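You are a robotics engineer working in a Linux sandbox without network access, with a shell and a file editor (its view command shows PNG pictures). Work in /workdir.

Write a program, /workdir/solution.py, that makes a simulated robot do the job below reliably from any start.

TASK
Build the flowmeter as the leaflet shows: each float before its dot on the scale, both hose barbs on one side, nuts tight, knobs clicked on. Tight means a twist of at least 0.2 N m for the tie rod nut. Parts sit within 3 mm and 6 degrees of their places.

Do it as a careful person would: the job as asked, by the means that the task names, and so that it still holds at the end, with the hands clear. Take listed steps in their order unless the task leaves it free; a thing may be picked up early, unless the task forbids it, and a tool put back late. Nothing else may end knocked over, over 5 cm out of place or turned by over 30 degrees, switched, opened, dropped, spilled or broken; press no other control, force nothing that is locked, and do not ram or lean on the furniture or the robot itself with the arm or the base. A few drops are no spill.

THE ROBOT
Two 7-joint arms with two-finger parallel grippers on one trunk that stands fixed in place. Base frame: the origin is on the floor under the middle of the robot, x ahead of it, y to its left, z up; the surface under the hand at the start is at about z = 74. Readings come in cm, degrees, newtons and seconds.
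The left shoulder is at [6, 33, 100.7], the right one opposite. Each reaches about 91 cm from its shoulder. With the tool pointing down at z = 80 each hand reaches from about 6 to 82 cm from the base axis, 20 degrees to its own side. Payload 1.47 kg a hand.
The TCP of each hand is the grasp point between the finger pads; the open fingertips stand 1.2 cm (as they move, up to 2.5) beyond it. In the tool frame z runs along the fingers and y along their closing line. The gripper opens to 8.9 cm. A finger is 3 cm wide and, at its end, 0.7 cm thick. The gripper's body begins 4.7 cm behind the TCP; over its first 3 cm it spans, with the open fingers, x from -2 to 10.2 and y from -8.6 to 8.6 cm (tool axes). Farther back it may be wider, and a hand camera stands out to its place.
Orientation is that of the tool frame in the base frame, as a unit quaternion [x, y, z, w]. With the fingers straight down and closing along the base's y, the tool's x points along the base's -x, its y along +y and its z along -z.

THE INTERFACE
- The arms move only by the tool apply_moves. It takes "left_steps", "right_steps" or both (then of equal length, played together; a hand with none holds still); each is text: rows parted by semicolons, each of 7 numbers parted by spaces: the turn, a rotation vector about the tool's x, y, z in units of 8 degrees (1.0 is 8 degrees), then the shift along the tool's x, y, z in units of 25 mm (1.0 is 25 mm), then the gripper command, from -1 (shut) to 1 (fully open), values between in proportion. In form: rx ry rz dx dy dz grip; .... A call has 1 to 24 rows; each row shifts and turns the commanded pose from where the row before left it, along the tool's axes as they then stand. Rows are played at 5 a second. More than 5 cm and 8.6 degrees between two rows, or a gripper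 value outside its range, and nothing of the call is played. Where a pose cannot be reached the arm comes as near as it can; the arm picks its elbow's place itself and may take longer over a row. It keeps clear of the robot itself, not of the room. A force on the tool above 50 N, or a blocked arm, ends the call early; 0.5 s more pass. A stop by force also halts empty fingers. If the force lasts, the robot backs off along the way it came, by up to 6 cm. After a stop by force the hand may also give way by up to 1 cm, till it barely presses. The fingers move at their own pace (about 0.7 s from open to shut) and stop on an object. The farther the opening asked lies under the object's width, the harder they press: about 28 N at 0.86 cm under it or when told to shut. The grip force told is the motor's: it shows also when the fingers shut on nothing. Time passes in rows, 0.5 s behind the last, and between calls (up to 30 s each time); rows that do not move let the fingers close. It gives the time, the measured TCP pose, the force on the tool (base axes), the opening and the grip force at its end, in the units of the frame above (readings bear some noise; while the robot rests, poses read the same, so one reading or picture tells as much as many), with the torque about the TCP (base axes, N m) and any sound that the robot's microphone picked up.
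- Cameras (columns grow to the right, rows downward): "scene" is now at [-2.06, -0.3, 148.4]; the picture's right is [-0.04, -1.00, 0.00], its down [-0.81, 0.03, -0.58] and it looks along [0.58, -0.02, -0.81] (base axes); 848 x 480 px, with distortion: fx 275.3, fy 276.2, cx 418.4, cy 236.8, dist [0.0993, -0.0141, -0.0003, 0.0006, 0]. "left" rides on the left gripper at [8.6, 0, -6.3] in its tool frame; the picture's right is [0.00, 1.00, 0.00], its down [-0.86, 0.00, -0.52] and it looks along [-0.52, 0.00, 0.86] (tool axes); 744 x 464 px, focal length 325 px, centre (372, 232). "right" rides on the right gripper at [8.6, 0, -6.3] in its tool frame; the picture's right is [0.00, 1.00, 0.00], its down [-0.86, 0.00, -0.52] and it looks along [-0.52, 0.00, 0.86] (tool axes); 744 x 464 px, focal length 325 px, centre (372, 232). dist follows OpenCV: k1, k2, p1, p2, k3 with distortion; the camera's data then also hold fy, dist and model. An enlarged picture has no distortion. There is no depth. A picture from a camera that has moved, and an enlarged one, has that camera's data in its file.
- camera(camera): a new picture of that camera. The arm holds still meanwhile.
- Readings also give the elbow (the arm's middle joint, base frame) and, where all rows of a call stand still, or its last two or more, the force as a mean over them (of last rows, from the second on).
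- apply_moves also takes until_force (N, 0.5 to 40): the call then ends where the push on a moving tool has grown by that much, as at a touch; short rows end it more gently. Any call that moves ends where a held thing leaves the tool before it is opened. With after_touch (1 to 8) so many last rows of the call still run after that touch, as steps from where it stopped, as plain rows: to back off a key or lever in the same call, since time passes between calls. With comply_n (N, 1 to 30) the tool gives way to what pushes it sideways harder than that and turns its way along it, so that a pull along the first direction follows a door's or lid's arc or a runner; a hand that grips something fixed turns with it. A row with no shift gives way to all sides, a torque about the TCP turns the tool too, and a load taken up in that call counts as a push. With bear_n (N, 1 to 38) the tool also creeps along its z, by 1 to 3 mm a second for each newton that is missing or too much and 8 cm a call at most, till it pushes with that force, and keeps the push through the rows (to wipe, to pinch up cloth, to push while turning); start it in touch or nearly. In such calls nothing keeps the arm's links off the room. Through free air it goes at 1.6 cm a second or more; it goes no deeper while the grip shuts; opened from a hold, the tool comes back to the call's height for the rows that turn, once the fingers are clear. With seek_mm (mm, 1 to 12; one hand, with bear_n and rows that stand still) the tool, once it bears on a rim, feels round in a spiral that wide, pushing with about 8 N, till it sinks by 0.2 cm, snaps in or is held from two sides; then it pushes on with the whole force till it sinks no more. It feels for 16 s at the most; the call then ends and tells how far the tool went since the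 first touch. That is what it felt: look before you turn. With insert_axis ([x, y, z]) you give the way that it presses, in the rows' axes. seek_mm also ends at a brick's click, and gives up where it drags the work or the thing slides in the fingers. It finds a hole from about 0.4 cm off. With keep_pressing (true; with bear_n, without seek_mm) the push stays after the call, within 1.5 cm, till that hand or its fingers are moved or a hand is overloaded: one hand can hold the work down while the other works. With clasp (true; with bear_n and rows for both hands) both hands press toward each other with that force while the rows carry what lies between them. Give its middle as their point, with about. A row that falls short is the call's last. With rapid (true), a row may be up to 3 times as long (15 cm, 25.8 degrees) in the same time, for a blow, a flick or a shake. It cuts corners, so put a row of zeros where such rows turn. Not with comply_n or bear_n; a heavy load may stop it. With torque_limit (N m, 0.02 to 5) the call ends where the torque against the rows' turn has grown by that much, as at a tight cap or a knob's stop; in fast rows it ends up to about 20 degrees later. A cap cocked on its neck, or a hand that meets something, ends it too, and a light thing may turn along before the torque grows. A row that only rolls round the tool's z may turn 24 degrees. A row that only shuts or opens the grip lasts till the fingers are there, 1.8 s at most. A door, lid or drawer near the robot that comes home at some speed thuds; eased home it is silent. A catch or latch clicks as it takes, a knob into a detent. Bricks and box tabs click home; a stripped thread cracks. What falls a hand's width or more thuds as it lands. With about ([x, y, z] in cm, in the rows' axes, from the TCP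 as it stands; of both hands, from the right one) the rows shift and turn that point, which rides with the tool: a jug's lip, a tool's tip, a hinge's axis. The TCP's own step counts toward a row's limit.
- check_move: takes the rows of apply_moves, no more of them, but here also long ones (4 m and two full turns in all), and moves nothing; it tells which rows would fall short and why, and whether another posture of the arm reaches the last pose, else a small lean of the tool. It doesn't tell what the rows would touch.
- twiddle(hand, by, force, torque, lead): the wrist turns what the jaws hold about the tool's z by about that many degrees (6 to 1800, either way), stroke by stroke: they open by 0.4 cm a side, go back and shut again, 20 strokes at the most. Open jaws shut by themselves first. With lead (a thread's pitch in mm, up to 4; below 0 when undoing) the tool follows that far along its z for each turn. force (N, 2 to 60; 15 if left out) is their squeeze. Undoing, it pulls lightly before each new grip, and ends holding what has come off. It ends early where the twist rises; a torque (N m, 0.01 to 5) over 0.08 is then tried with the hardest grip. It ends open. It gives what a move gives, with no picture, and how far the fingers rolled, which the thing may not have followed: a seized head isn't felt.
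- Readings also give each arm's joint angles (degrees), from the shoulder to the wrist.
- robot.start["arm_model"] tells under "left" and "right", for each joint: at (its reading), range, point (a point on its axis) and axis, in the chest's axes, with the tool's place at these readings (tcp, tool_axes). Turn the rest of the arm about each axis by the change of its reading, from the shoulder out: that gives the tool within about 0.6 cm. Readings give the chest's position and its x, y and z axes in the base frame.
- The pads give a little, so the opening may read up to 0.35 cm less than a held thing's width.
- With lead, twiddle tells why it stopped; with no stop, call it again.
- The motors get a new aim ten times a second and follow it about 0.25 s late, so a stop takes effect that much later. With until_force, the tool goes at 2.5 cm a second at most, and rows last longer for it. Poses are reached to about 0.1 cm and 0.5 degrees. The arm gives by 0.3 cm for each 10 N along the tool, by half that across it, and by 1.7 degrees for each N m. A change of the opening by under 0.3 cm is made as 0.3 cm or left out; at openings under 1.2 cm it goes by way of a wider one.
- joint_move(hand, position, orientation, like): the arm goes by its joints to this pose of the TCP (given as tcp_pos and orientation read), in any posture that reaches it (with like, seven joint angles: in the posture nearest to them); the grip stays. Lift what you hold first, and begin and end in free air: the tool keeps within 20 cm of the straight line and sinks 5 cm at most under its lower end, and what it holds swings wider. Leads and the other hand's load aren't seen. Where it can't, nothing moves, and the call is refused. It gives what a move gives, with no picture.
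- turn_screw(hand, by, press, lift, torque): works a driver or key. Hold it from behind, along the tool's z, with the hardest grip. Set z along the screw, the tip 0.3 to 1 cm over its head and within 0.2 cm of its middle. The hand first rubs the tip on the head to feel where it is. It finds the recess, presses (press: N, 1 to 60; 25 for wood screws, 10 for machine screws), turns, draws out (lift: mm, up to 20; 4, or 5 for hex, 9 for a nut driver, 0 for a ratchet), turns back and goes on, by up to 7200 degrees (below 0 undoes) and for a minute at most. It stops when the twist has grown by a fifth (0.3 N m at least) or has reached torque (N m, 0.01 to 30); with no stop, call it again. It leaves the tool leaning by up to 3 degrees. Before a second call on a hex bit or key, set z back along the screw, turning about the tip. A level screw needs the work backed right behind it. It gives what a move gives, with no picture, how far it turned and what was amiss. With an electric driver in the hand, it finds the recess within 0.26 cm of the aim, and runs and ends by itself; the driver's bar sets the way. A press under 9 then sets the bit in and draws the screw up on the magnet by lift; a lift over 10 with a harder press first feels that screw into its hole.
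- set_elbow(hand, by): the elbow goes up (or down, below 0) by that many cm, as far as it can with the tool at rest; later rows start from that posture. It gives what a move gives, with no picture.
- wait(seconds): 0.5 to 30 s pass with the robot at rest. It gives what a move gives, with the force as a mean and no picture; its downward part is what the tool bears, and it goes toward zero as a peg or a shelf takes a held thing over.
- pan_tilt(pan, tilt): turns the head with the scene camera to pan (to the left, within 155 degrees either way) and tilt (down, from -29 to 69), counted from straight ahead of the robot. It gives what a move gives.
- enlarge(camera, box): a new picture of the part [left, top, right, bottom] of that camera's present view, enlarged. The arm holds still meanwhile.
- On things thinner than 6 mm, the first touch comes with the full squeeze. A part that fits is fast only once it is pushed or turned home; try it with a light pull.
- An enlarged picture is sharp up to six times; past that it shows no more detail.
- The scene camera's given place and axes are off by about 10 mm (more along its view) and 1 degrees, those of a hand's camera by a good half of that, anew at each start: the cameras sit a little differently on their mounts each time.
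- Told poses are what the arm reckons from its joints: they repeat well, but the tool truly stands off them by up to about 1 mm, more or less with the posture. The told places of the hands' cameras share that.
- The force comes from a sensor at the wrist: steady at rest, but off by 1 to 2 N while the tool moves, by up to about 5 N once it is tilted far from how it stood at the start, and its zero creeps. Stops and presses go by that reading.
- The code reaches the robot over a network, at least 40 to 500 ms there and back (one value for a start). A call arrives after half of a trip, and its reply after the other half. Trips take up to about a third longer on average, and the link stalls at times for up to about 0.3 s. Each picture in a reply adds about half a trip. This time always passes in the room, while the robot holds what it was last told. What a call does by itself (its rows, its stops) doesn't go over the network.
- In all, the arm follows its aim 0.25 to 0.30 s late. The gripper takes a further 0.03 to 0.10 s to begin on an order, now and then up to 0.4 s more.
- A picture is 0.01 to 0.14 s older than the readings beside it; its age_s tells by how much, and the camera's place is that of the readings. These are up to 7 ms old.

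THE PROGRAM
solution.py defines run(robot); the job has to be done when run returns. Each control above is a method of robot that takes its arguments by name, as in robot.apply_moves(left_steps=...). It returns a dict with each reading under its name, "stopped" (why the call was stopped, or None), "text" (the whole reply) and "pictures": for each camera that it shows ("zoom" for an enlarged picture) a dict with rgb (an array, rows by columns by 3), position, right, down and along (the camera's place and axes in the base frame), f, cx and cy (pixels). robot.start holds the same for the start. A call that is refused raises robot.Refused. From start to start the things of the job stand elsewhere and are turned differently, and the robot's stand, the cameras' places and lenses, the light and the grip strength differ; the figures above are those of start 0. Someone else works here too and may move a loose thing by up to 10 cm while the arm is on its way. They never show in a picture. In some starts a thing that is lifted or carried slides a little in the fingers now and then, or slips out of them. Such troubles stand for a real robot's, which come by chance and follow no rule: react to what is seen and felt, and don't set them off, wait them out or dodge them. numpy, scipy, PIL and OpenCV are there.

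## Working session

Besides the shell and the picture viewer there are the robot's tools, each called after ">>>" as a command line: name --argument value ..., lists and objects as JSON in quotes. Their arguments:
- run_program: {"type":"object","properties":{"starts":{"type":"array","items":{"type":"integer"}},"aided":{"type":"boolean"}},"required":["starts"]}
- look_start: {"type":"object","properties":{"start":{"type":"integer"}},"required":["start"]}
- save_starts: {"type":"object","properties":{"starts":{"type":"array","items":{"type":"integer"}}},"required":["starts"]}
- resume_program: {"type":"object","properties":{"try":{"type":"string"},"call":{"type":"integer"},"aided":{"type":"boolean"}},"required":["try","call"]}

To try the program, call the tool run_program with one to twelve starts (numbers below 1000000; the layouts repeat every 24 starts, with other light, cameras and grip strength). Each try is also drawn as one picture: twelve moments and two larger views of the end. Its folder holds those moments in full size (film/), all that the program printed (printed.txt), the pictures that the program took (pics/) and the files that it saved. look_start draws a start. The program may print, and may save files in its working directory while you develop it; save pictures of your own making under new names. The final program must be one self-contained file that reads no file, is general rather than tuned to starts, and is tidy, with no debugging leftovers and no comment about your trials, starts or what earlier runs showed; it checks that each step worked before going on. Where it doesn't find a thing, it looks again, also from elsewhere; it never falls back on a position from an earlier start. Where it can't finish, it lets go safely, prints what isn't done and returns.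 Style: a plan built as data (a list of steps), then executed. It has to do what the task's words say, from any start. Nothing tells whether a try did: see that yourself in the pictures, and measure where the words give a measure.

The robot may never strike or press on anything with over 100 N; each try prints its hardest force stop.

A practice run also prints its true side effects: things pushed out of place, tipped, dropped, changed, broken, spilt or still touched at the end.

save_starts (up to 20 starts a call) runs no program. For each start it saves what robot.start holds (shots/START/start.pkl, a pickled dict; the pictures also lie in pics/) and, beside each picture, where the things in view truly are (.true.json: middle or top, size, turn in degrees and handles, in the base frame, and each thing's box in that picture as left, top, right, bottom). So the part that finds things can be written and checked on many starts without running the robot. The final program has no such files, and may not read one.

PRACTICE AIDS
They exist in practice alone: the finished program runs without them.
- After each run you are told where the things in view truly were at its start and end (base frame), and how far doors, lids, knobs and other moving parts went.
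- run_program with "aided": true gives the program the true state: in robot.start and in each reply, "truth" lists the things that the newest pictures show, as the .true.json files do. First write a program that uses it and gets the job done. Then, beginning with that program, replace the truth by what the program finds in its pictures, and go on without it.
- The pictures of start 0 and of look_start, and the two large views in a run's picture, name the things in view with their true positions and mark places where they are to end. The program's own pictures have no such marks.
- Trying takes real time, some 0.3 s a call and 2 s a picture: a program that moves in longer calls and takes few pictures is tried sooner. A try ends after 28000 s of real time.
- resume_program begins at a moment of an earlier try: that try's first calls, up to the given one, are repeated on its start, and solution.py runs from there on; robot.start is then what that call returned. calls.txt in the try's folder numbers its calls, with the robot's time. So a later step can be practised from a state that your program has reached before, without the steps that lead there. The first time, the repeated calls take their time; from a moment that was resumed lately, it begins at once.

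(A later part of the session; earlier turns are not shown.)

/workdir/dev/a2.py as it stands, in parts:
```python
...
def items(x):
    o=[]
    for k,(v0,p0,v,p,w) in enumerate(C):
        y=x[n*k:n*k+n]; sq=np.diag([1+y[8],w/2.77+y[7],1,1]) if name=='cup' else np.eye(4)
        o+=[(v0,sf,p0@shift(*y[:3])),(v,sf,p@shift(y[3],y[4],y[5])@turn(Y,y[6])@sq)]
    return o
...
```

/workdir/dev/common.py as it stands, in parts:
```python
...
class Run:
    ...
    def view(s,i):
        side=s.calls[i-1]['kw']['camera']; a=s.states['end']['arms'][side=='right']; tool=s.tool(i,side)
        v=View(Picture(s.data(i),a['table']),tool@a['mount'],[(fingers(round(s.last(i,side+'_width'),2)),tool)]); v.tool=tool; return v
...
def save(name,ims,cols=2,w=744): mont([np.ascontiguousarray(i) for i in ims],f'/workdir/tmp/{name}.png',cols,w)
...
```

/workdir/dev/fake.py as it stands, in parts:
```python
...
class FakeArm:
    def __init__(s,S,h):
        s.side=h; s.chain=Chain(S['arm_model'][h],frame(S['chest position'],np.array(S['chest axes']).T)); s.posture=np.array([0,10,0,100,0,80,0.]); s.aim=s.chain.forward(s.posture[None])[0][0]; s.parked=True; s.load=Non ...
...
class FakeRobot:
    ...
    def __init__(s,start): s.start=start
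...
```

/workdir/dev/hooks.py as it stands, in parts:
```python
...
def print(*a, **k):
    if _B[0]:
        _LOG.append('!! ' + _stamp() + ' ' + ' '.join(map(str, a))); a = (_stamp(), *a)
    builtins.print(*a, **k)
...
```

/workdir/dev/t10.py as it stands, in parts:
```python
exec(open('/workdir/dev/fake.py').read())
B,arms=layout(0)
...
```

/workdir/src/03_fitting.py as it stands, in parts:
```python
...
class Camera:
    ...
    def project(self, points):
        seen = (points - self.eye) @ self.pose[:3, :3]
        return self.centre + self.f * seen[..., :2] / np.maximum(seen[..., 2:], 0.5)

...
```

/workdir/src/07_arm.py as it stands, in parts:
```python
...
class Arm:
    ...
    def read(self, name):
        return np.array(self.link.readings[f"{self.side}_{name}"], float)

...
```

>>> run_program --starts '[96,98,99,100,102,103,106,109,111,112,116,119]' --aided true

```text
start 96: the program ran to its end; ended at 496 s after 215 calls; force stops 0; side effects: none; picture: runs/019_start96/film.png
truly, at the start (base frame, cm): flowmeter base middle [53.4, -3.0, 82.2], turned 98.0 degrees; seal cup middle [51.4, 14.8, 75.1], turned 8.0 degrees; flow tube middle [55.0, 34.0, 80.7], turned -90.0 degrees; blue float middle [40.9, 15.5, 74.6], turned 176.0 degrees; float stop middle [43.8, 42.3, 74.9], turned 173.0 degrees; seal cup middle [45.4, -44.9, 75.1], turned -74.0 degrees; flow tube middle [55.0, 27.5, 80.7], turned -90.0 degrees; red float middle [66.9, 10.1, 75.1], turned 125.0 degrees; float stop middle [35.4, 19.1, 74.9], turned -151.0 degrees; seal cup middle [74.4, -32.5, 75.1], turned -170.0 degrees; flow tube middle [55.0, 21.0, 80.7], turned -90.0 degrees; gold float middle [64.9, 17.5, 75.1], turned 0.0 degrees; float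 stop middle [63.9, 28.5, 74.9], turned -160.0 degrees; scale plate middle [51.5, -24.0, 79.9], turned -61.0 degrees; tube guard middle [46.6, -26.7, 79.9], turned -61.0 degrees; valve block middle [40.7, -0.5, 75.9], turned -94.0 degrees
truly, at the end (base frame, cm): flowmeter base middle [53.4, -3.0, 82.2], turned 98.0 degrees; seal cup middle [52.9, 0.3, 77.3], turned -33.0 degrees; flow tube middle [52.9, 0.3, 81.9], turned -142.0 degrees; blue float middle [40.9, 15.5, 74.6], turned 176.0 degrees; float stop middle [43.8, 42.3, 74.9], turned 173.0 degrees; seal cup middle [54.1, -7.2, 77.3], turned 54.0 degrees; flow tube middle [54.1, -7.3, 81.9], turned -7.0 degrees; red float middle [66.9, 10.1, 75.1], turned 125.0 degrees; float stop middle [35.4, 19.1, 74.9], turned -151.0 degrees; seal cup middle [53.5, -3.5, 77.3], turned -120.0 degrees; flow tube middle [53.5, -3.5, 81.9], turned -112.0 degrees; gold float middle [64.9, 17.5, 75.1], turned 0.0 degrees; float stop middle [63.9, 28.5, 74.9], turned -160.0 degrees; scale plate middle [45.8, -8.0, 79.3], turned 66.0 degrees; tube guard middle [56.2, -3.0, 81.5], turned 98.0 degrees; valve block middle [42.5, -3.2, 77.7], turned -138.0 degrees
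[0 0s] 4.12.0 True
[183 422s] DROP scale plate share 0.67 at [46.07 -6.68  2.72] in base [-2.18  7.95  2.7 ]
[185 429s] scale plate the held thing left the tool
[194 448s] SEEN scale plate 185 194 [([45.8, -8.0, 79.3], 0)]
[201 466s] DROP valve block share 0.46 at [43.97 -1.74 17.72] in base [ 3.11  9.26 17.67]
[203 472s] valve block the held thing left the tool
[215 495s] SEEN valve block 203 215 [([42.5, -3.2, 77.7], 14)]
[215 495s] END cpu 68

start 98: the program ran to its end; ended at 487 s after 234 calls; force stops 0; side effects: none; picture: runs/019_start98/film.png
truly, at the start (base frame, cm): flowmeter base middle [61.3, 1.2, 82.2], turned -4.0 degrees; seal cup middle [51.0, 10.7, 75.1], turned -175.0 degrees; flow tube middle [54.4, 43.8, 80.7], turned -92.0 degrees; blue float middle [33.8, 34.3, 75.1], turned -45.0 degrees; float stop middle [61.6, 18.8, 74.9], turned -86.0 degrees; seal cup middle [70.5, -13.4, 75.1], turned -168.0 degrees; flow tube middle [54.2, 37.3, 80.7], turned -92.0 degrees; red float middle [61.0, 49.2, 75.1], turned -52.0 degrees; float stop middle [63.1, 11.5, 74.9], turned 56.0 degrees; seal cup middle [39.0, -8.2, 75.1], turned 172.0 degrees; flow tube middle [54.0, 30.8, 80.7], turned -92.0 degrees; gold float middle [50.1, 23.7, 75.1], turned 149.0 degrees; float stop middle [59.9, 23.7, 74.9], turned 179.0 degrees; scale plate middle [64.8, -17.6, 79.9], turned -92.0 degrees; tube guard middle [59.2, -17.3, 79.9], turned -92.0 degrees; valve block middle [37.3, 14.4, 75.9], turned -96.0 degrees
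truly, at the end (base frame, cm): flowmeter base middle [56.2, -0.1, 82.2], turned 17.0 degrees; seal cup middle [55.7, -0.2, 77.3], turned -116.0 degrees; flow tube middle [52.0, -1.3, 81.9], turned -104.0 degrees; blue float middle [33.8, 34.3, 75.1], turned -45.0 degrees; float stop middle [61.6, 18.8, 74.9], turned -86.0 degrees; seal cup middle [59.3, 0.9, 77.3], turned 151.0 degrees; flow tube middle [55.6, -0.2, 81.9], turned -119.0 degrees; red float middle [61.0, 49.2, 75.1], turned -52.0 degrees; float stop middle [63.1, 11.5, 74.9], turned 56.0 degrees; seal cup middle [52.0, -1.3, 77.3], turned -101.0 degrees; flow tube middle [59.3, 0.9, 81.9], turned -134.0 degrees; gold float middle [50.1, 23.7, 75.1], turned 149.0 degrees; float stop middle [59.9, 23.7, 74.9], turned 179.0 degrees; scale plate middle [55.1, 2.1, 81.5], turned 17.0 degrees; tube guard middle [56.6, -3.1, 81.5], turned 17.0 degrees; valve block middle [50.9, 7.1, 78.2], turned -121.0 degrees
[0 0s] 4.12.0 True
[206 432s] DROP scale plate share 0.87 at [51.61  5.08 10.76] in base [-0.02  2.71 10.66]
[208 439s] scale plate the held thing left the tool
[218 459s] SEEN scale plate 208 218 [([51.5, 5.2, 81.5], 0)]
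[224 472s] DROP valve block share 0.90 at [51.8   7.21 17.07] in base [ 0.11  4.86 16.97]
[226 476s] valve block the held thing left the tool
[234 487s] SEEN valve block 226 234 [([50.9, 7.1, 78.2], 16)]
[234 487s] END cpu 86

start 99: the program ran to its end; ended at 430 s after 182 calls; force stops 0; side effects: none; picture: runs/019_start99/film.png
truly, at the start (base frame, cm): flowmeter base middle [53.6, 1.3, 82.2], turned -90.0 degrees; seal cup middle [25.0, 11.7, 75.1], turned -153.0 degrees; flow tube middle [49.9, 38.8, 80.7], turned -81.0 degrees; blue float middle [36.0, 12.1, 75.1], turned 35.0 degrees; float stop middle [40.8, 3.0, 74.9], turned 118.0 degrees; seal cup middle [73.9, -17.9, 75.1], turned -105.0 degrees; flow tube middle [50.9, 32.4, 80.7], turned -81.0 degrees; red float middle [25.3, 17.9, 75.1], turned -150.0 degrees; float stop middle [44.7, 7.5, 74.9], turned -24.0 degrees; seal cup middle [40.4, -36.7, 75.1], turned -82.0 degrees; flow tube middle [52.0, 26.0, 80.7], turned -81.0 degrees; gold float middle [31.0, 10.4, 75.1], turned -89.0 degrees; float stop middle [30.8, 14.5, 74.9], turned -33.0 degrees; scale plate middle [55.8, -21.2, 79.9], turned -84.0 degrees; tube guard middle [50.2, -21.8, 79.9], turned -84.0 degrees; valve block middle [35.3, -5.1, 75.9], turned -178.0 degrees
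truly, at the end (base frame, cm): flowmeter base middle [53.6, 1.3, 82.2], turned -90.0 degrees; seal cup middle [53.6, 5.6, 77.3], turned 87.0 degrees; flow tube middle [53.6, 1.8, 81.9], turned -120.0 degrees; blue float middle [34.6, 12.2, 75.1], turned -155.0 degrees; float stop middle [40.8, 3.0, 74.9], turned 118.0 degrees; seal cup middle [53.6, -2.0, 77.3], turned -165.0 degrees; flow tube middle [53.6, -2.0, 81.9], turned -150.0 degrees; red float middle [25.3, 17.9, 75.1], turned -150.0 degrees; float stop middle [37.5, 15.5, 75.0], turned -86.0 degrees; seal cup middle [53.6, 1.8, 77.3], turned -16.0 degrees; flow tube middle [53.6, 5.6, 81.9], turned -180.0 degrees; gold float middle [31.0, 10.4, 75.1], turned -89.0 degrees; float stop middle [30.8, 14.5, 74.9], turned -33.0 degrees; scale plate middle [56.3, 1.7, 81.5], turned -90.0 degrees; tube guard middle [44.5, -5.4, 74.9], turned -90.0 degrees; valve block middle [43.3, 0.1, 76.8], turned -117.0 degrees
[0 0s] 4.12.0 True
[131 313s] DROP tube guard share 0.71 at [48.15 -1.43  4.37] in base [ 3.21 -5.46  4.38]
[133 319s] tube guard the held thing left the tool
[143 342s] SEEN tube guard 133 143 [([47.5, -5.4, 79.3], 0)]
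[154 368s] DROP scale plate share 0.92 at [56.31  1.79  5.77] in base [0.01 2.69 5.8 ]
[156 375s] scale plate the held thing left the tool
[164 388s] SEEN scale plate 156 164 [([56.3, 1.7, 81.5], 0)]
[170 401s] DROP valve block share 0.60 at [45.42  1.11 10.01] in base [ 0.68 -8.2  10.02]
[172 406s] valve block the held thing left the tool
[182 429s] SEEN valve block 172 182 [([43.3, 0.1, 76.8], 8)]
[182 429s] END cpu 58

start 100: the program ran to its end; ended at 590 s after 247 calls; force stops 0; side effects: none; picture: runs/019_start100/film.png
truly, at the start (base frame, cm): flowmeter base middle [67.8, 7.9, 82.2], turned -119.0 degrees; seal cup middle [79.0, -22.9, 75.1], turned 155.0 degrees; flow tube middle [62.1, 39.6, 80.7], turned -91.0 degrees; blue float middle [52.7, 16.2, 75.1], turned 87.0 degrees; float stop middle [74.7, 24.2, 74.9], turned -64.0 degrees; seal cup middle [47.2, -32.4, 75.1], turned 153.0 degrees; flow tube middle [61.9, 33.1, 80.7], turned -91.0 degrees; red float middle [53.0, 21.5, 75.1], turned -157.0 degrees; float stop middle [83.6, 22.0, 74.9], turned -168.0 degrees; seal cup middle [72.5, -39.4, 75.1], turned 87.0 degrees; flow tube middle [61.8, 26.6, 80.7], turned -91.0 degrees; gold float middle [46.3, 20.0, 75.1], turned 138.0 degrees; float stop middle [59.1, 52.6, 74.9], turned -125.0 degrees; scale plate middle [69.8, -14.1, 79.9], turned -56.0 degrees; tube guard middle [65.2, -17.2, 79.9], turned -56.0 degrees; valve block middle [48.0, 5.2, 75.9], turned -88.0 degrees
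truly, at the end (base frame, cm): flowmeter base middle [56.9, 6.2, 82.2], turned -151.0 degrees; seal cup middle [54.0, 4.6, 77.3], turned -102.0 degrees; flow tube middle [60.6, 8.4, 81.9], turned 119.0 degrees; blue float middle [52.7, 16.2, 75.1], turned 87.0 degrees; float stop middle [74.7, 24.2, 74.9], turned -64.0 degrees; seal cup middle [60.6, 8.4, 77.3], turned -1.0 degrees; flow tube middle [54.0, 4.7, 81.9], turned -106.0 degrees; red float middle [52.4, 20.2, 74.6], turned 156.0 degrees; float stop middle [83.6, 22.0, 74.9], turned -168.0 degrees; seal cup middle [57.3, 6.5, 77.3], turned 156.0 degrees; flow tube middle [57.3, 6.6, 81.9], turned -107.0 degrees; gold float middle [46.3, 20.0, 75.1], turned 138.0 degrees; float stop middle [57.0, 44.2, 74.9], turned -111.0 degrees; scale plate middle [53.8, 1.0, 80.2], turned -150.0 degrees; tube guard middle [56.0, 8.8, 81.5], turned -151.0 degrees; valve block middle [56.1, 14.7, 75.9], turned -159.0 degrees
[0 0s] 4.12.0 True
[62 165s] seal cup 1: the seal cup has slipped out of the fingers
[214 519s] DROP scale plate share 0.82 at [57.77  2.8   5.48] in base [1.38 3.41 5.48]
[216 526s] scale plate the held thing left the tool
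[225 542s] SEEN scale plate 216 225 [([53.8, 1.0, 80.2], 22)]
[235 561s] DROP valve block share 0.86 at [55.62 13.01 13.91] in base [-1.73 -6.55 13.91]
[237 568s] valve block the held thing left the tool
[247 589s] SEEN valve block 237 247 [([56.1, 14.7, 75.9], 0)]
[247 589s] END cpu 79

start 102: the program ran to its end; ended at 480 s after 200 calls; force stops 0; side effects: none; picture: runs/019_start102/film.png
truly, at the start (base frame, cm): flowmeter base middle [50.9, -9.1, 82.2], turned 113.0 degrees; seal cup middle [28.5, -36.6, 75.1], turned 168.0 degrees; flow tube middle [45.3, 22.5, 80.7], turned -90.0 degrees; blue float middle [24.1, 24.3, 75.1], turned -139.0 degrees; float stop middle [30.6, -0.3, 74.9], turned -135.0 degrees; seal cup middle [47.6, -40.5, 75.1], turned -94.0 degrees; flow tube middle [45.3, 16.0, 80.7], turned -90.0 degrees; red float middle [23.1, 7.2, 75.1], turned 45.0 degrees; float stop middle [59.3, 7.6, 74.9], turned 92.0 degrees; seal cup middle [54.3, -41.9, 75.1], turned -13.0 degrees; flow tube middle [45.3, 9.5, 80.7], turned -90.0 degrees; gold float middle [56.9, 16.0, 75.1], turned 88.0 degrees; float stop middle [61.0, 31.2, 74.9], turned -32.0 degrees; scale plate middle [54.6, -29.8, 79.9], turned -82.0 degrees; tube guard middle [49.0, -30.5, 79.9], turned -82.0 degrees; valve block middle [26.9, -18.5, 75.9], turned -83.0 degrees
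truly, at the end (base frame, cm): flowmeter base middle [50.9, -9.1, 82.2], turned 113.0 degrees; seal cup middle [49.6, -6.1, 77.3], turned -154.0 degrees; flow tube middle [49.6, -6.2, 81.9], turned -7.0 degrees; blue float middle [24.1, 24.3, 75.1], turned -139.0 degrees; float stop middle [30.6, -0.3, 74.9], turned -135.0 degrees; seal cup middle [51.1, -9.6, 77.3], turned -53.0 degrees; flow tube middle [51.1, -9.6, 81.9], turned -112.0 degrees; red float middle [23.1, 7.2, 75.1], turned 45.0 degrees; float stop middle [59.3, 7.6, 74.9], turned 92.0 degrees; seal cup middle [52.6, -13.1, 77.3], turned 99.0 degrees; flow tube middle [52.6, -13.2, 81.9], turned -143.0 degrees; gold float middle [56.9, 16.0, 75.1], turned 88.0 degrees; float stop middle [61.0, 31.2, 74.9], turned -32.0 degrees; scale plate middle [48.9, -10.5, 82.2], turned 113.0 degrees; tube guard middle [53.5, -8.5, 81.5], turned 113.0 degrees; valve block middle [37.7, -10.3, 76.5], turned 162.0 degrees
[0 0s] 4.12.0 True
[162 388s] DROP scale plate share 0.96 at [ 48.54 -10.67   5.78] in base [0.01 2.71 5.8 ]
[164 395s] scale plate the held thing left the tool
[175 420s] SEEN scale plate 164 175 [([48.9, -10.5, 82.2], 9)]
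[188 450s] DROP valve block share 0.62 at [ 40.07 -10.45   5.78] in base [ 3.51 10.44  5.77]
[190 457s] valve block the held thing left the tool
[200 479s] SEEN valve block 190 200 [([37.7, -10.3, 76.5], 5)]
[200 479s] END cpu 58

start 103: the program ran to its end; ended at 907 s after 369 calls; force stops 0; side effects: fm guard is still touched; picture: runs/019_start103/film.png
truly, at the start (base frame, cm): flowmeter base middle [70.1, 2.5, 82.2], turned -169.0 degrees; seal cup middle [54.9, -6.3, 75.1], turned 178.0 degrees; flow tube middle [63.5, 28.4, 80.7], turned -95.0 degrees; blue float middle [71.6, 36.1, 75.1], turned -44.0 degrees; float stop middle [76.3, 17.4, 74.9], turned -89.0 degrees; seal cup middle [73.8, -14.0, 75.1], turned -45.0 degrees; flow tube middle [62.9, 21.9, 80.7], turned -95.0 degrees; red float middle [70.0, 39.2, 75.1], turned 106.0 degrees; float stop middle [44.2, 37.3, 74.9], turned -51.0 degrees; seal cup middle [83.8, -31.4, 75.1], turned 0.0 degrees; flow tube middle [62.4, 15.4, 80.7], turned -95.0 degrees; gold float middle [72.5, 29.7, 75.1], turned 155.0 degrees; float stop middle [41.5, 24.4, 74.9], turned 57.0 degrees; scale plate middle [68.7, -26.9, 79.9], turned -93.0 degrees; tube guard middle [63.1, -26.6, 79.9], turned -93.0 degrees; valve block middle [46.8, -6.4, 75.9], turned -72.0 degrees
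truly, at the end (base frame, cm): flowmeter base middle [54.6, -3.3, 82.2], turned -140.0 degrees; seal cup middle [57.8, -0.5, 77.3], turned 159.0 degrees; flow tube middle [52.1, -5.4, 81.9], turned -117.0 degrees; blue float middle [71.6, 36.1, 75.1], turned -44.0 degrees; float stop middle [76.3, 17.4, 74.9], turned -89.0 degrees; seal cup middle [54.9, -3.0, 77.3], turned -170.0 degrees; flow tube middle [57.9, -0.6, 81.9], turned 122.0 degrees; red float middle [70.0, 39.2, 75.1], turned 106.0 degrees; float stop middle [44.2, 37.3, 74.9], turned -51.0 degrees; seal cup middle [52.0, -5.4, 77.3], turned -84.0 degrees; flow tube middle [54.9, -3.0, 81.9], turned -125.0 degrees; gold float middle [72.5, 29.7, 75.1], turned 155.0 degrees; float stop middle [41.5, 24.4, 74.9], turned 57.0 degrees; scale plate middle [56.5, -12.7, 77.2], turned -106.0 degrees; tube guard middle [54.6, -24.0, 79.9], turned -103.0 degrees; valve block middle [51.4, -31.2, 75.9], turned -87.0 degrees
[0 0s] 4.12.0 True
[53 138s] base within reach: the nut has slipped out of the fingers
[331 817s] tube guard the tube guard has slipped out of the fingers
[342 842s] SEEN tube guard 331 342 [([62.8, -31.5, 79.9], 0)]
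[350 866s] DROP scale plate share 0.54 at [ 56.95 -13.24   3.73] in base [5.   9.11 3.69]
[352 872s] scale plate the held thing left the tool
[362 890s] SEEN scale plate 352 362 [([56.5, -12.7, 77.2], 72)]
[369 907s] valve block the fingers met something on their way down to the valve block
[369 907s] END cpu 142

start 106: the program ran to its end; ended at 375 s after 177 calls; force stops 0; side effects: fm base is still touched; picture: runs/019_start106/film.png
truly, at the start (base frame, cm): flowmeter base middle [57.3, -13.0, 82.2], turned 137.0 degrees; seal cup middle [53.4, -46.0, 75.1], turned 66.0 degrees; flow tube middle [66.1, 16.9, 80.7], turned -91.0 degrees; blue float middle [75.2, 22.7, 75.1], turned 127.0 degrees; float stop middle [45.7, 10.0, 74.9], turned 118.0 degrees; seal cup middle [73.2, -11.1, 75.1], turned 2.0 degrees; flow tube middle [66.0, 10.4, 80.7], turned -91.0 degrees; red float middle [47.5, 32.9, 75.1], turned -82.0 degrees; float stop middle [81.9, 22.0, 74.9], turned 149.0 degrees; seal cup middle [47.7, -56.7, 75.1], turned 74.0 degrees; flow tube middle [65.9, 3.9, 80.7], turned -91.0 degrees; gold float middle [52.0, 22.7, 75.1], turned -15.0 degrees; float stop middle [59.6, 28.8, 74.9], turned 149.0 degrees; scale plate middle [64.8, -33.3, 79.9], turned -87.0 degrees; tube guard middle [59.2, -33.6, 79.9], turned -87.0 degrees; valve block middle [73.0, 4.2, 75.9], turned -89.0 degrees
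truly, at the end (base frame, cm): flowmeter base middle [57.3, -13.0, 82.2], turned 137.0 degrees; seal cup middle [54.9, -10.8, 77.3], turned 94.0 degrees; flow tube middle [54.8, -10.8, 81.9], turned -95.0 degrees; blue float middle [75.2, 22.7, 75.1], turned 127.0 degrees; float stop middle [45.7, 10.0, 74.9], turned 118.0 degrees; seal cup middle [60.4, -15.9, 77.3], turned -11.0 degrees; flow tube middle [57.6, -13.3, 81.9], turned 3.0 degrees; red float middle [47.5, 32.9, 75.1], turned -82.0 degrees; float stop middle [81.9, 22.0, 74.9], turned 149.0 degrees; seal cup middle [57.6, -13.3, 77.3], turned 93.0 degrees; flow tube middle [60.5, -15.9, 81.8], turned -162.0 degrees; gold float middle [52.0, 22.7, 75.1], turned -15.0 degrees; float stop middle [59.6, 28.8, 74.9], turned 149.0 degrees; scale plate middle [48.4, -22.1, 74.2], turned 83.0 degrees; tube guard middle [59.4, -11.3, 81.5], turned 137.0 degrees; valve block middle [73.0, 4.2, 75.9], turned -89.0 degrees
[0 0s] 4.12.0 True
[158 325s] DROP scale plate share 0.65 at [ 53.5  -20.83   5.13] in base [-1.97  8.29  5.07]
[160 331s] scale plate the held thing left the tool
[170 354s] SEEN scale plate 160 170 [([48.4, -22.1, 74.2], 90)]
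[177 375s] valve block the right hand did not arrive: it fell short
[177 375s] END cpu 52

start 109: the program ran to its end; ended at 442 s after 205 calls; force stops 0; side effects: none; picture: runs/019_start109/film.png
truly, at the start (base frame, cm): flowmeter base middle [58.6, -5.0, 82.2], turned -161.0 degrees; seal cup middle [56.2, -44.6, 75.1], turned -54.0 degrees; flow tube middle [55.2, 29.7, 80.7], turned -95.0 degrees; blue float middle [67.0, 8.6, 75.1], turned -75.0 degrees; float stop middle [40.1, 37.2, 74.9], turned 133.0 degrees; seal cup middle [48.3, -19.5, 75.1], turned -168.0 degrees; flow tube middle [54.7, 23.2, 80.7], turned -95.0 degrees; red float middle [34.2, 29.1, 75.1], turned 60.0 degrees; float stop middle [72.4, 7.8, 74.9], turned -120.0 degrees; seal cup middle [34.8, -31.0, 75.1], turned 84.0 degrees; flow tube middle [54.1, 16.7, 80.7], turned -95.0 degrees; gold float middle [69.6, 22.7, 75.1], turned 116.0 degrees; float stop middle [68.7, 32.6, 74.9], turned 92.0 degrees; scale plate middle [68.3, -27.8, 79.9], turned -120.0 degrees; tube guard middle [63.5, -24.9, 79.9], turned -120.0 degrees; valve block middle [36.1, 0.5, 75.9], turned 88.0 degrees
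truly, at the end (base frame, cm): flowmeter base middle [53.4, -6.4, 82.2], turned -158.0 degrees; seal cup middle [57.4, -4.9, 77.3], turned 95.0 degrees; flow tube middle [50.4, -7.7, 81.9], turned -114.0 degrees; blue float middle [67.0, 8.6, 75.1], turned -75.0 degrees; float stop middle [40.1, 37.2, 74.9], turned 133.0 degrees; seal cup middle [53.8, -6.3, 77.3], turned 107.0 degrees; flow tube middle [57.4, -4.9, 81.9], turned 111.0 degrees; red float middle [34.2, 29.1, 75.1], turned 60.0 degrees; float stop middle [72.4, 7.8, 74.9], turned -120.0 degrees; seal cup middle [50.4, -7.7, 77.3], turned 109.0 degrees; flow tube middle [53.8, -6.3, 81.9], turned -113.0 degrees; gold float middle [69.6, 22.7, 75.1], turned 116.0 degrees; float stop middle [68.7, 32.6, 74.9], turned 92.0 degrees; scale plate middle [54.9, -21.7, 75.6], turned -171.0 degrees; tube guard middle [47.5, 2.2, 74.8], turned -155.0 degrees; valve block middle [44.4, 8.0, 76.1], turned -155.0 degrees
[0 0s] 4.12.0 True
[153 328s] DROP tube guard share 0.72 at [52.82 -3.86 14.63] in base [ 0.07 -2.66 14.61]
[155 334s] tube guard the held thing left the tool
[166 353s] SEEN tube guard 155 166 [([47.9, 1.3, 74.9], 97)]
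[174 375s] DROP scale plate share 0.69 at [55.57 -9.38 12.9 ] in base [-0.42  3.49 12.85]
[176 381s] scale plate the held thing left the tool
[186 399s] SEEN scale plate 176 186 [([54.9, -21.7, 75.6], 105)]
[192 412s] DROP valve block share 0.82 at [50.88 -1.64 15.19] in base [ 1.03 -5.43 15.16]
[194 418s] valve block the held thing left the tool
[205 442s] SEEN valve block 194 205 [([44.4, 8.0, 76.1], 9)]
[205 442s] END cpu 63

start 111: the program ran to its end; ended at 487 s after 193 calls; force stops 0; side effects: none; picture: runs/019_start111/film.png
truly, at the start (base frame, cm): flowmeter base middle [35.4, -3.1, 82.2], turned 166.0 degrees; seal cup middle [29.8, -33.6, 75.1], turned -131.0 degrees; flow tube middle [45.0, 24.0, 80.7], turned -90.0 degrees; blue float middle [26.1, 28.7, 75.1], turned 9.0 degrees; float stop middle [59.7, 18.6, 74.9], turned -34.0 degrees; seal cup middle [24.2, -45.6, 75.1], turned -123.0 degrees; flow tube middle [45.0, 17.5, 80.7], turned -90.0 degrees; red float middle [54.7, 9.0, 75.1], turned -136.0 degrees; float stop middle [53.5, 33.0, 74.9], turned -86.0 degrees; seal cup middle [47.5, -14.9, 75.1], turned -89.0 degrees; flow tube middle [45.0, 11.0, 80.7], turned -90.0 degrees; gold float middle [59.2, 24.0, 75.1], turned 4.0 degrees; float stop middle [24.2, 10.0, 74.9], turned -22.0 degrees; scale plate middle [53.7, -40.0, 79.9], turned -120.0 degrees; tube guard middle [48.9, -37.1, 79.9], turned -120.0 degrees; valve block middle [56.3, -11.5, 75.9], turned -106.0 degrees
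truly, at the end (base frame, cm): flowmeter base middle [35.4, -3.1, 82.2], turned 166.0 degrees; seal cup middle [35.9, -3.2, 77.3], turned 122.0 degrees; flow tube middle [32.3, -2.2, 81.9], turned 91.0 degrees; blue float middle [26.1, 28.7, 75.1], turned 9.0 degrees; float stop middle [59.7, 18.6, 74.9], turned -34.0 degrees; seal cup middle [32.3, -2.2, 77.3], turned -59.0 degrees; flow tube middle [35.9, -3.2, 81.9], turned -118.0 degrees; red float middle [54.7, 9.0, 75.1], turned -136.0 degrees; float stop middle [53.5, 33.0, 74.9], turned -86.0 degrees; seal cup middle [39.7, -4.1, 77.3], turned -88.0 degrees; flow tube middle [39.6, -4.1, 81.9], turned 62.0 degrees; gold float middle [59.2, 24.0, 75.1], turned 4.0 degrees; float stop middle [24.2, 10.0, 74.9], turned -22.0 degrees; scale plate middle [46.9, -22.6, 74.2], turned -150.0 degrees; tube guard middle [36.6, -0.5, 81.5], turned 166.0 degrees; valve block middle [44.4, -14.7, 76.1], turned -169.0 degrees
[0 0s] 4.12.0 True
[160 407s] DROP scale plate share 0.43 at [ 44.66 -24.86   1.54] in base [-13.5   19.23   1.45]
[162 413s] scale plate the held thing left the tool
[172 434s] SEEN scale plate 162 172 [([46.8, -22.3, 74.2], 90)]
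[182 460s] DROP valve block share 0.44 at [ 41.93 -15.9    3.11] in base [-8.7  11.19  3.03]
[184 465s] valve block the held thing left the tool
[193 486s] SEEN valve block 184 193 [([44.4, -14.7, 76.1], 8)]
[193 486s] END cpu 71

start 112: the program ran to its end; ended at 337 s after 176 calls; force stops 0; side effects: none; picture: runs/019_start112/film.png
truly, at the start (base frame, cm): flowmeter base middle [49.7, -42.0, 82.2], turned -127.0 degrees; seal cup middle [30.1, -79.0, 75.1], turned 90.0 degrees; flow tube middle [80.9, -18.6, 80.7], turned -135.0 degrees; blue float middle [35.6, -35.3, 75.1], turned -148.0 degrees; float stop middle [63.3, -6.2, 74.9], turned 167.0 degrees; seal cup middle [14.5, -62.6, 75.1], turned 47.0 degrees; flow tube middle [76.3, -23.2, 80.7], turned -135.0 degrees; red float middle [69.7, -41.3, 75.1], turned 53.0 degrees; float stop middle [65.1, -46.8, 74.9], turned -154.0 degrees; seal cup middle [51.4, -57.0, 75.1], turned -29.0 degrees; flow tube middle [71.7, -27.8, 80.7], turned -135.0 degrees; gold float middle [49.2, -22.9, 75.1], turned 60.0 degrees; float stop middle [55.5, -60.0, 74.9], turned -71.0 degrees; scale plate middle [34.8, -60.5, 79.9], turned -115.0 degrees; tube guard middle [29.7, -58.1, 79.9], turned -115.0 degrees; valve block middle [43.2, -34.4, 75.9], turned -135.0 degrees
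truly, at the end (base frame, cm): flowmeter base middle [49.7, -42.0, 82.2], turned -127.0 degrees; seal cup middle [52.2, -38.6, 77.3], turned 67.0 degrees; flow tube middle [47.6, -44.6, 81.9], turned 84.0 degrees; blue float middle [35.0, -34.5, 75.1], turned -134.0 degrees; float stop middle [63.3, -6.2, 74.9], turned 167.0 degrees; seal cup middle [47.7, -44.6, 77.3], turned 128.0 degrees; flow tube middle [50.0, -41.6, 81.9], turned 97.0 degrees; red float middle [69.7, -41.3, 75.1], turned 53.0 degrees; float stop middle [65.1, -46.8, 74.9], turned -154.0 degrees; seal cup middle [50.0, -41.6, 77.3], turned -64.0 degrees; flow tube middle [52.2, -38.6, 81.9], turned -157.0 degrees; gold float middle [49.2, -22.9, 75.1], turned 60.0 degrees; float stop middle [55.5, -60.0, 74.9], turned -71.0 degrees; scale plate middle [46.2, -57.6, 76.2], turned -136.0 degrees; tube guard middle [43.2, -39.9, 76.4], turned -127.0 degrees; valve block middle [40.4, -31.6, 75.6], turned -135.0 degrees
[0 0s] 4.12.0 True
[132 265s] DROP tube guard share 0.85 at [ 47.8 -40.    6.1] in base [ 0.01 -2.71  6.05]
[134 271s] tube guard the held thing left the tool
[142 282s] SEEN tube guard 134 142 [([46.2, -41.6, 80.2], 21)]
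[148 295s] DROP scale plate share 0.50 at [ 52.84 -55.41   1.6 ] in base [ 9.29 10.59  1.56]
[150 300s] scale plate the held thing left the tool
[158 311s] SEEN scale plate 150 158 [([46.2, -57.6, 76.2], 75)]
[166 325s] DROP valve block share 0.15 at [ 44.01 -33.83   7.3 ] in base [-2.65 -9.45  7.24]
[168 328s] valve block the held thing left the tool
[176 337s] SEEN valve block 168 176 [([40.4, -31.6, 75.6], 90)]
[176 337s] END cpu 54

start 116: the program ran to its end; ended at 371 s after 192 calls; force stops 0; side effects: none; picture: runs/019_start116/film.png
truly, at the start (base frame, cm): flowmeter base middle [52.2, -11.6, 82.2], turned -89.0 degrees; seal cup middle [33.8, -39.5, 75.1], turned 127.0 degrees; flow tube middle [51.6, 17.9, 80.7], turned -92.0 degrees; blue float middle [58.1, 3.1, 75.1], turned 20.0 degrees; float stop middle [36.3, 26.3, 74.9], turned -31.0 degrees; seal cup middle [29.2, -48.3, 75.1], turned -19.0 degrees; flow tube middle [51.4, 11.4, 80.7], turned -92.0 degrees; red float middle [60.9, -3.7, 75.1], turned 41.0 degrees; float stop middle [27.6, -19.3, 74.9], turned -20.0 degrees; seal cup middle [61.3, -20.5, 75.1], turned -161.0 degrees; flow tube middle [51.1, 4.9, 80.7], turned -92.0 degrees; gold float middle [29.4, 6.1, 75.1], turned -30.0 degrees; float stop middle [59.6, 26.9, 74.9], turned 66.0 degrees; scale plate middle [57.4, -43.4, 79.9], turned -90.0 degrees; tube guard middle [51.8, -43.4, 79.9], turned -90.0 degrees; valve block middle [41.4, -23.6, 75.9], turned -79.0 degrees
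truly, at the end (base frame, cm): flowmeter base middle [52.2, -11.6, 82.2], turned -89.0 degrees; seal cup middle [52.3, -11.1, 77.3], turned -164.0 degrees; flow tube middle [52.4, -15.0, 81.9], turned 166.0 degrees; blue float middle [58.1, 3.1, 75.1], turned 20.0 degrees; float stop middle [36.3, 26.3, 74.9], turned -31.0 degrees; seal cup middle [52.3, -14.9, 77.3], turned 47.0 degrees; flow tube middle [52.2, -11.1, 81.9], turned -119.0 degrees; red float middle [60.9, -3.7, 75.1], turned 41.0 degrees; float stop middle [27.6, -19.3, 74.9], turned -20.0 degrees; seal cup middle [52.2, -7.3, 77.3], turned 34.0 degrees; flow tube middle [52.2, -7.3, 81.9], turned -119.0 degrees; gold float middle [29.4, 6.1, 75.1], turned -30.0 degrees; float stop middle [59.6, 26.9, 74.9], turned 66.0 degrees; scale plate middle [62.1, -26.3, 75.6], turned -93.0 degrees; tube guard middle [51.5, -27.8, 75.6], turned -89.0 degrees; valve block middle [43.0, -12.6, 75.9], turned -70.0 degrees
[0 0s] 4.12.0 True
[20 51s] seal cup 1: the seal cup is not where it was
[149 299s] DROP tube guard share 0.45 at [ 45.97 -24.15   3.03] in base [12.83 -6.56  2.96]
[151 304s] tube guard the held thing left the tool
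[159 314s] SEEN tube guard 151 159 [([50.5, -26.2, 76.1], 86)]
[165 327s] DROP scale plate share 0.54 at [ 59.69 -21.62   2.69] in base [10.65  7.22  2.64]
[167 332s] scale plate the held thing left the tool
[175 342s] SEEN scale plate 167 175 [([62.4, -25.9, 75.6], 90)]
[182 354s] DROP valve block share 0.57 at [ 44.14 -11.    10.27] in base [-0.35 -8.06 10.22]
[184 358s] valve block the held thing left the tool
[192 370s] SEEN valve block 184 192 [([43.0, -12.6, 75.9], 0)]
[192 370s] END cpu 64

start 119: the program ran to its end; ended at 366 s after 188 calls; force stops 0; side effects: none; picture: runs/019_start119/film.png
truly, at the start (base frame, cm): flowmeter base middle [53.5, -17.0, 82.2], turned -1.0 degrees; seal cup middle [61.2, 1.8, 75.1], turned 176.0 degrees; flow tube middle [50.0, 29.0, 80.7], turned -90.0 degrees; blue float middle [65.6, 23.0, 75.1], turned -112.0 degrees; float stop middle [29.9, 23.7, 74.9], turned 40.0 degrees; seal cup middle [41.7, -51.4, 75.1], turned 84.0 degrees; flow tube middle [50.0, 22.5, 80.7], turned -90.0 degrees; red float middle [36.5, 34.9, 75.1], turned -30.0 degrees; float stop middle [43.8, 2.0, 74.9], turned 35.0 degrees; seal cup middle [35.5, -15.4, 75.1], turned 70.0 degrees; flow tube middle [50.0, 16.0, 80.7], turned -90.0 degrees; gold float middle [29.6, 28.4, 75.1], turned -156.0 degrees; float stop middle [60.8, 22.1, 74.9], turned 42.0 degrees; scale plate middle [53.2, -30.4, 79.9], turned -70.0 degrees; tube guard middle [47.9, -32.4, 79.9], turned -70.0 degrees; valve block middle [55.1, -5.2, 75.9], turned 179.0 degrees
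truly, at the end (base frame, cm): flowmeter base middle [53.5, -17.0, 82.2], turned -1.0 degrees; seal cup middle [53.0, -17.0, 77.3], turned 172.0 degrees; flow tube middle [56.7, -17.1, 81.9], turned -136.0 degrees; blue float middle [65.6, 23.0, 75.1], turned -112.0 degrees; float stop middle [29.9, 23.7, 74.9], turned 40.0 degrees; seal cup middle [49.2, -16.9, 77.3], turned 125.0 degrees; flow tube middle [52.9, -16.9, 81.9], turned -136.0 degrees; red float middle [36.5, 34.9, 75.1], turned -30.0 degrees; float stop middle [43.8, 2.0, 74.9], turned 35.0 degrees; seal cup middle [56.8, -17.0, 77.3], turned 170.0 degrees; flow tube middle [49.2, -16.9, 81.9], turned -136.0 degrees; gold float middle [29.6, 28.4, 75.1], turned -156.0 degrees; float stop middle [60.8, 22.1, 74.9], turned 42.0 degrees; scale plate middle [53.4, -14.0, 82.2], turned -1.0 degrees; tube guard middle [52.9, -19.6, 81.5], turned -1.0 degrees; valve block middle [60.3, -8.1, 75.6], turned 152.0 degrees
[0 0s] 4.12.0 True
[160 320s] DROP scale plate share 0.77 at [ 53.16 -14.16  11.06] in base [ 0.06  2.72 10.9 ]
[162 326s] scale plate the held thing left the tool
[170 335s] SEEN scale plate 162 170 [([53.4, -14.0, 82.2], 8)]
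[178 351s] DROP valve block share 0.52 at [ 53.52 -11.92  14.79] in base [ 0.42  4.97 14.62]
[180 357s] valve block the held thing left the tool
[188 366s] SEEN valve block 180 188 [([60.3, -8.1, 75.6], 90)]
[188 366s] END cpu 63
```

```bash
cd /workdir && cat > dev/drops_data.py <<'E'
def drop_cases(pre='019'):
    out=[]
    for d in sorted(glob.glob('/workdir/runs/'+pre+'*'),key=lambda s:int(s.split('start')[1])):
        R=Run(os.path.basename(d)+'/'[:0]) if False else None
        R=Run.__new__(Run); Run.__init__(R,os.path.basename(d))
        for name,s in R.states.items():
            if name.startswith('after') and 'span' in s:
                calls=[c for c in R.files if s['span'][0]<c<=s['span'][1]]
                T=[t for c in calls for t in R.calls[c-1]['reply'].get('truth',[]) if s['kind'].split()[-1] in t['name']]
                out.append((R,name,s,calls,T[-1] if T else None))
    return out
E
cat > dev/t11.py <<'E'
exec(open('/workdir/dev/fake.py').read()); exec(open('/workdir/dev/drops_data.py').read())
C=drop_cases(); ims={'p':[],'b':[]}
for k,(R,name,s,calls,T) in enumerate(C):
    print(k,R.dir[-8:],name,calls,T and (T['centre'],T['tilt']),s['near'].round(1))
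    if k==0: print(T)
    V=[R.view(c) for c in calls[:2]]
    for v in V:
        u=np.clip(v.project(np.array(T['centre'])),(150,150),v.size-150).astype(int); im=v.picture.rgb[u[1]-150:u[1]+150,u[0]-150:u[0]+150].copy(); cv2.putText(im,str(k),(5,290),0,.8,(255,0,0),2); ims['b' if 'block' in name else 'p'].append(im)
save('p',ims['p'],8,250); save('b',ims['b'],8,250)
E
python dev/t11.py; sed -n '/== tube guard/,/== scale/p' runs/019_start103/log.txt | cut -c1-170;  sed -n '/== valve/,$p' runs/019_start106/log.txt | cut -c1-250; sed -n '/== valve/,/== nut 1/p' runs/018_start58/log.txt | cut -c1-250
```

```text
0 _start96 after scale plate [187, 189, 191, 194] ([45.8, -8.0, 79.3], 0) [46.1 -7.9 87.7]
{'name': 'scale plate', 'centre': [45.8, -8.0, 79.3], 'size': [11.0, 0.4, 10.6], 'yaw': 66.0, 'tilt': 0, 'foot_top_z': [74.0, 84.6]}
1 _start96 after valve block [206, 209, 213, 215] ([42.5, -3.2, 77.7], 14) [44.2 -2.1 93.8]
2 _start98 after scale plate [210, 212, 216, 218] ([51.5, 5.2, 81.5], 0) [49.6  5.2 93.9]
3 _start98 after valve block [228, 230, 232, 234] ([50.9, 7.1, 78.2], 16) [50.8 13.  82.2]
4 _start99 after tube guard [135, 137, 141, 143] ([47.5, -5.4, 79.3], 0) [48.8 -2.4 89.9]
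5 _start99 after scale plate [158, 160, 162, 164] ([56.3, 1.7, 81.5], 0) [56.4 -0.2 90.9]
6 _start99 after valve block [174, 176, 180, 182] ([43.3, 0.1, 76.8], 8) [46.1  1.4 88.5]
7 start100 after scale plate [218, 220, 222, 225] ([53.8, 1.0, 80.2], 22) [56.9  3.2 91.1]
8 start100 after valve block [239, 241, 243, 247] ([56.1, 14.7, 75.9], 0) [55.4 11.8 92. ]
9 start102 after scale plate [166, 168, 170, 175] ([48.9, -10.5, 82.2], 9) [ 49.4 -12.3  90.6]
10 start102 after valve block [192, 194, 198, 200] ([37.7, -10.3, 76.5], 5) [ 40.8 -10.4  83.9]
11 start103 after tube guard [334, 336, 338, 342] ([62.8, -31.5, 79.9], 0) [ 62.9 -28.7  89.9]
12 start103 after scale plate [354, 356, 358, 362] ([56.5, -12.7, 77.2], 72) [ 55.3 -13.4  87.2]
13 start106 after scale plate [162, 164, 166, 170] ([48.4, -22.1, 74.2], 90) [ 53.6 -22.2  90.1]
14 start109 after tube guard [157, 160, 162, 166] ([47.9, 1.3, 74.9], 97) [51.  -4.5 99.8]
15 start109 after scale plate [178, 180, 182, 186] ([54.9, -21.7, 75.6], 105) [53.2 -9.6 99.9]
16 start109 after valve block [196, 198, 203, 205] ([44.4, 8.0, 76.1], 9) [51.7 -2.  93.7]
17 start111 after scale plate [164, 166, 169, 172] ([46.8, -22.3, 74.2], 90) [ 44.8 -22.9  86.6]
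18 start111 after valve block [186, 188, 190, 193] ([44.4, -14.7, 76.1], 8) [ 40.5 -14.9  80.4]
19 start112 after tube guard [136, 138, 140, 142] ([46.2, -41.6, 80.2], 21) [ 46.7 -41.4  91. ]
20 start112 after scale plate [152, 154, 156, 158] ([46.2, -57.6, 76.2], 75) [ 52.1 -54.9  86.6]
21 start112 after valve block [170, 172, 174, 176] ([40.4, -31.6, 75.6], 90) [ 43.9 -33.8  84.2]
22 start116 after tube guard [153, 155, 157, 159] ([50.5, -26.2, 76.1], 86) [ 46.  -21.2  89.3]
23 start116 after scale plate [169, 171, 173, 175] ([62.4, -25.9, 75.6], 90) [ 60.4 -21.8  87.8]
24 start116 after valve block [186, 188, 190, 192] ([43.0, -12.6, 75.9], 0) [ 44.9 -10.8  88.7]
25 start119 after scale plate [164, 166, 168, 170] ([53.4, -14.0, 82.2], 8) [ 51.2 -14.2  94.4]
26 start119 after valve block [182, 184, 186, 188] ([60.3, -8.1, 75.6], 90) [ 53.6 -12.5  91.6]
== tube guard  call 319  t 787 cpu 137
   [324 804s] refit stand sup 0.86/917 [ 0.   -0.05 -0.05] rot [-0.1  0.2 -0.1]
   [324 804s] plan right tube guard cost 2.7 lean 0/0 pick [ 62.98 -28.65  85.57] hdg 87/40 hold [ 1.9   0.   11.02] to [51.74 -2.18 87.24]
   [330 814s] grip tube guard 0.4 25.8 [ 0.3 -0.6  0.5]
   [331 817s]   robot: ['stopped in row 10 (right hand): the held thing left the tool; the commanded pose is now the measured one']
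!! [331 817s] tube guard the tube guard has slipped out of the fingers
!! [342 842s] SEEN tube guard 331 342 [([62.8, -31.5, 79.9], 0)]
== scale plate  call 342  t 842 cpu 139
== valve block  call 170  t 354 cpu 52
   [175 371s] refit valve block sup 0.91/368 [ 0.11  0.52 -0.01] rot [-0.   0.  -0.9]
   [175 371s] plan right valve block cost 8.6 lean 38/38 pick [73.09  2.61 77.1 ] hdg 92/-43 hold [0.13 0.   4.02] to [ 55.78 -11.65  90.46]
   [177 375s]   robot: ['the right forearm leant on something, up to 20 N']
!! [177 375s] valve block the right hand did not arrive: it fell short
!! [177 375s] END cpu 52
== valve block  call 277  t 578 cpu 85
   [280 588s] refit valve block sup 0.89/367 [ 0.09 -0.09 -0.06] rot [ 0. -0. -0.]
   [280 588s] plan right valve block cost 8.5 lean 37/37 pick [73.03  2.64 77.1 ] hdg 91/-42 hold [0.09 0.   4.06] to [ 55.8  -11.55  90.37]
   [282 593s]   robot: ['the right forearm leant on something, up to 18 N']
!! [282 593s] valve block: the right hand did not arrive: it fell short
   [283 595s]   robot: ['the right forearm leant on something, up to 18 N']
!! [283 595s] valve block: the right hand did not arrive: it fell short
   [296 637s] refit valve block sup 0.81/451 [-0.24  0.02  0.35] rot [-0.   0.1  0.1]
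   [296 637s] plan right valve block cost 8.5 lean 38/37 pick [73.08  2.96 77.4 ] hdg -89/138 hold [-0.13 -0.    4.02] to [ 55.84 -11.59  90.32]
   [302 646s] grip valve block 3.19 28.3 [-0.8  0.2  0. ]
   [303 647s] route 99 [np.float64(5.4), np.float64(21.7), np.float64(21.7)]
   [307 656s] hold valve block sup 0.84/496 [ 0.13 -0.   -0.32] rot [-0.3  0.2  0.1]
   [307 656s] hold valve block sup 0.83/492 [ 0.13  0.   -0.34] rot [-0.3  0.   0.1]
   [307 656s] refit base sup 0.46/870 [-0.06  0.25  0.15] rot [ 0.1  0.2 -0.6]
   [312 669s]   felt [0.1  0.05 1.81] [ 4.9  2.  -1.9]
   [314 674s]   felt [ 0.1   0.08 -0.06] [3.7 0.4 1.6]
   [317 678s] verify valve block sup 0.81/429 [ 0.08 -0.07  0.04] rot [0.3 0.  0.6]
== nut 1  call 317  t 678 cpu 95
```

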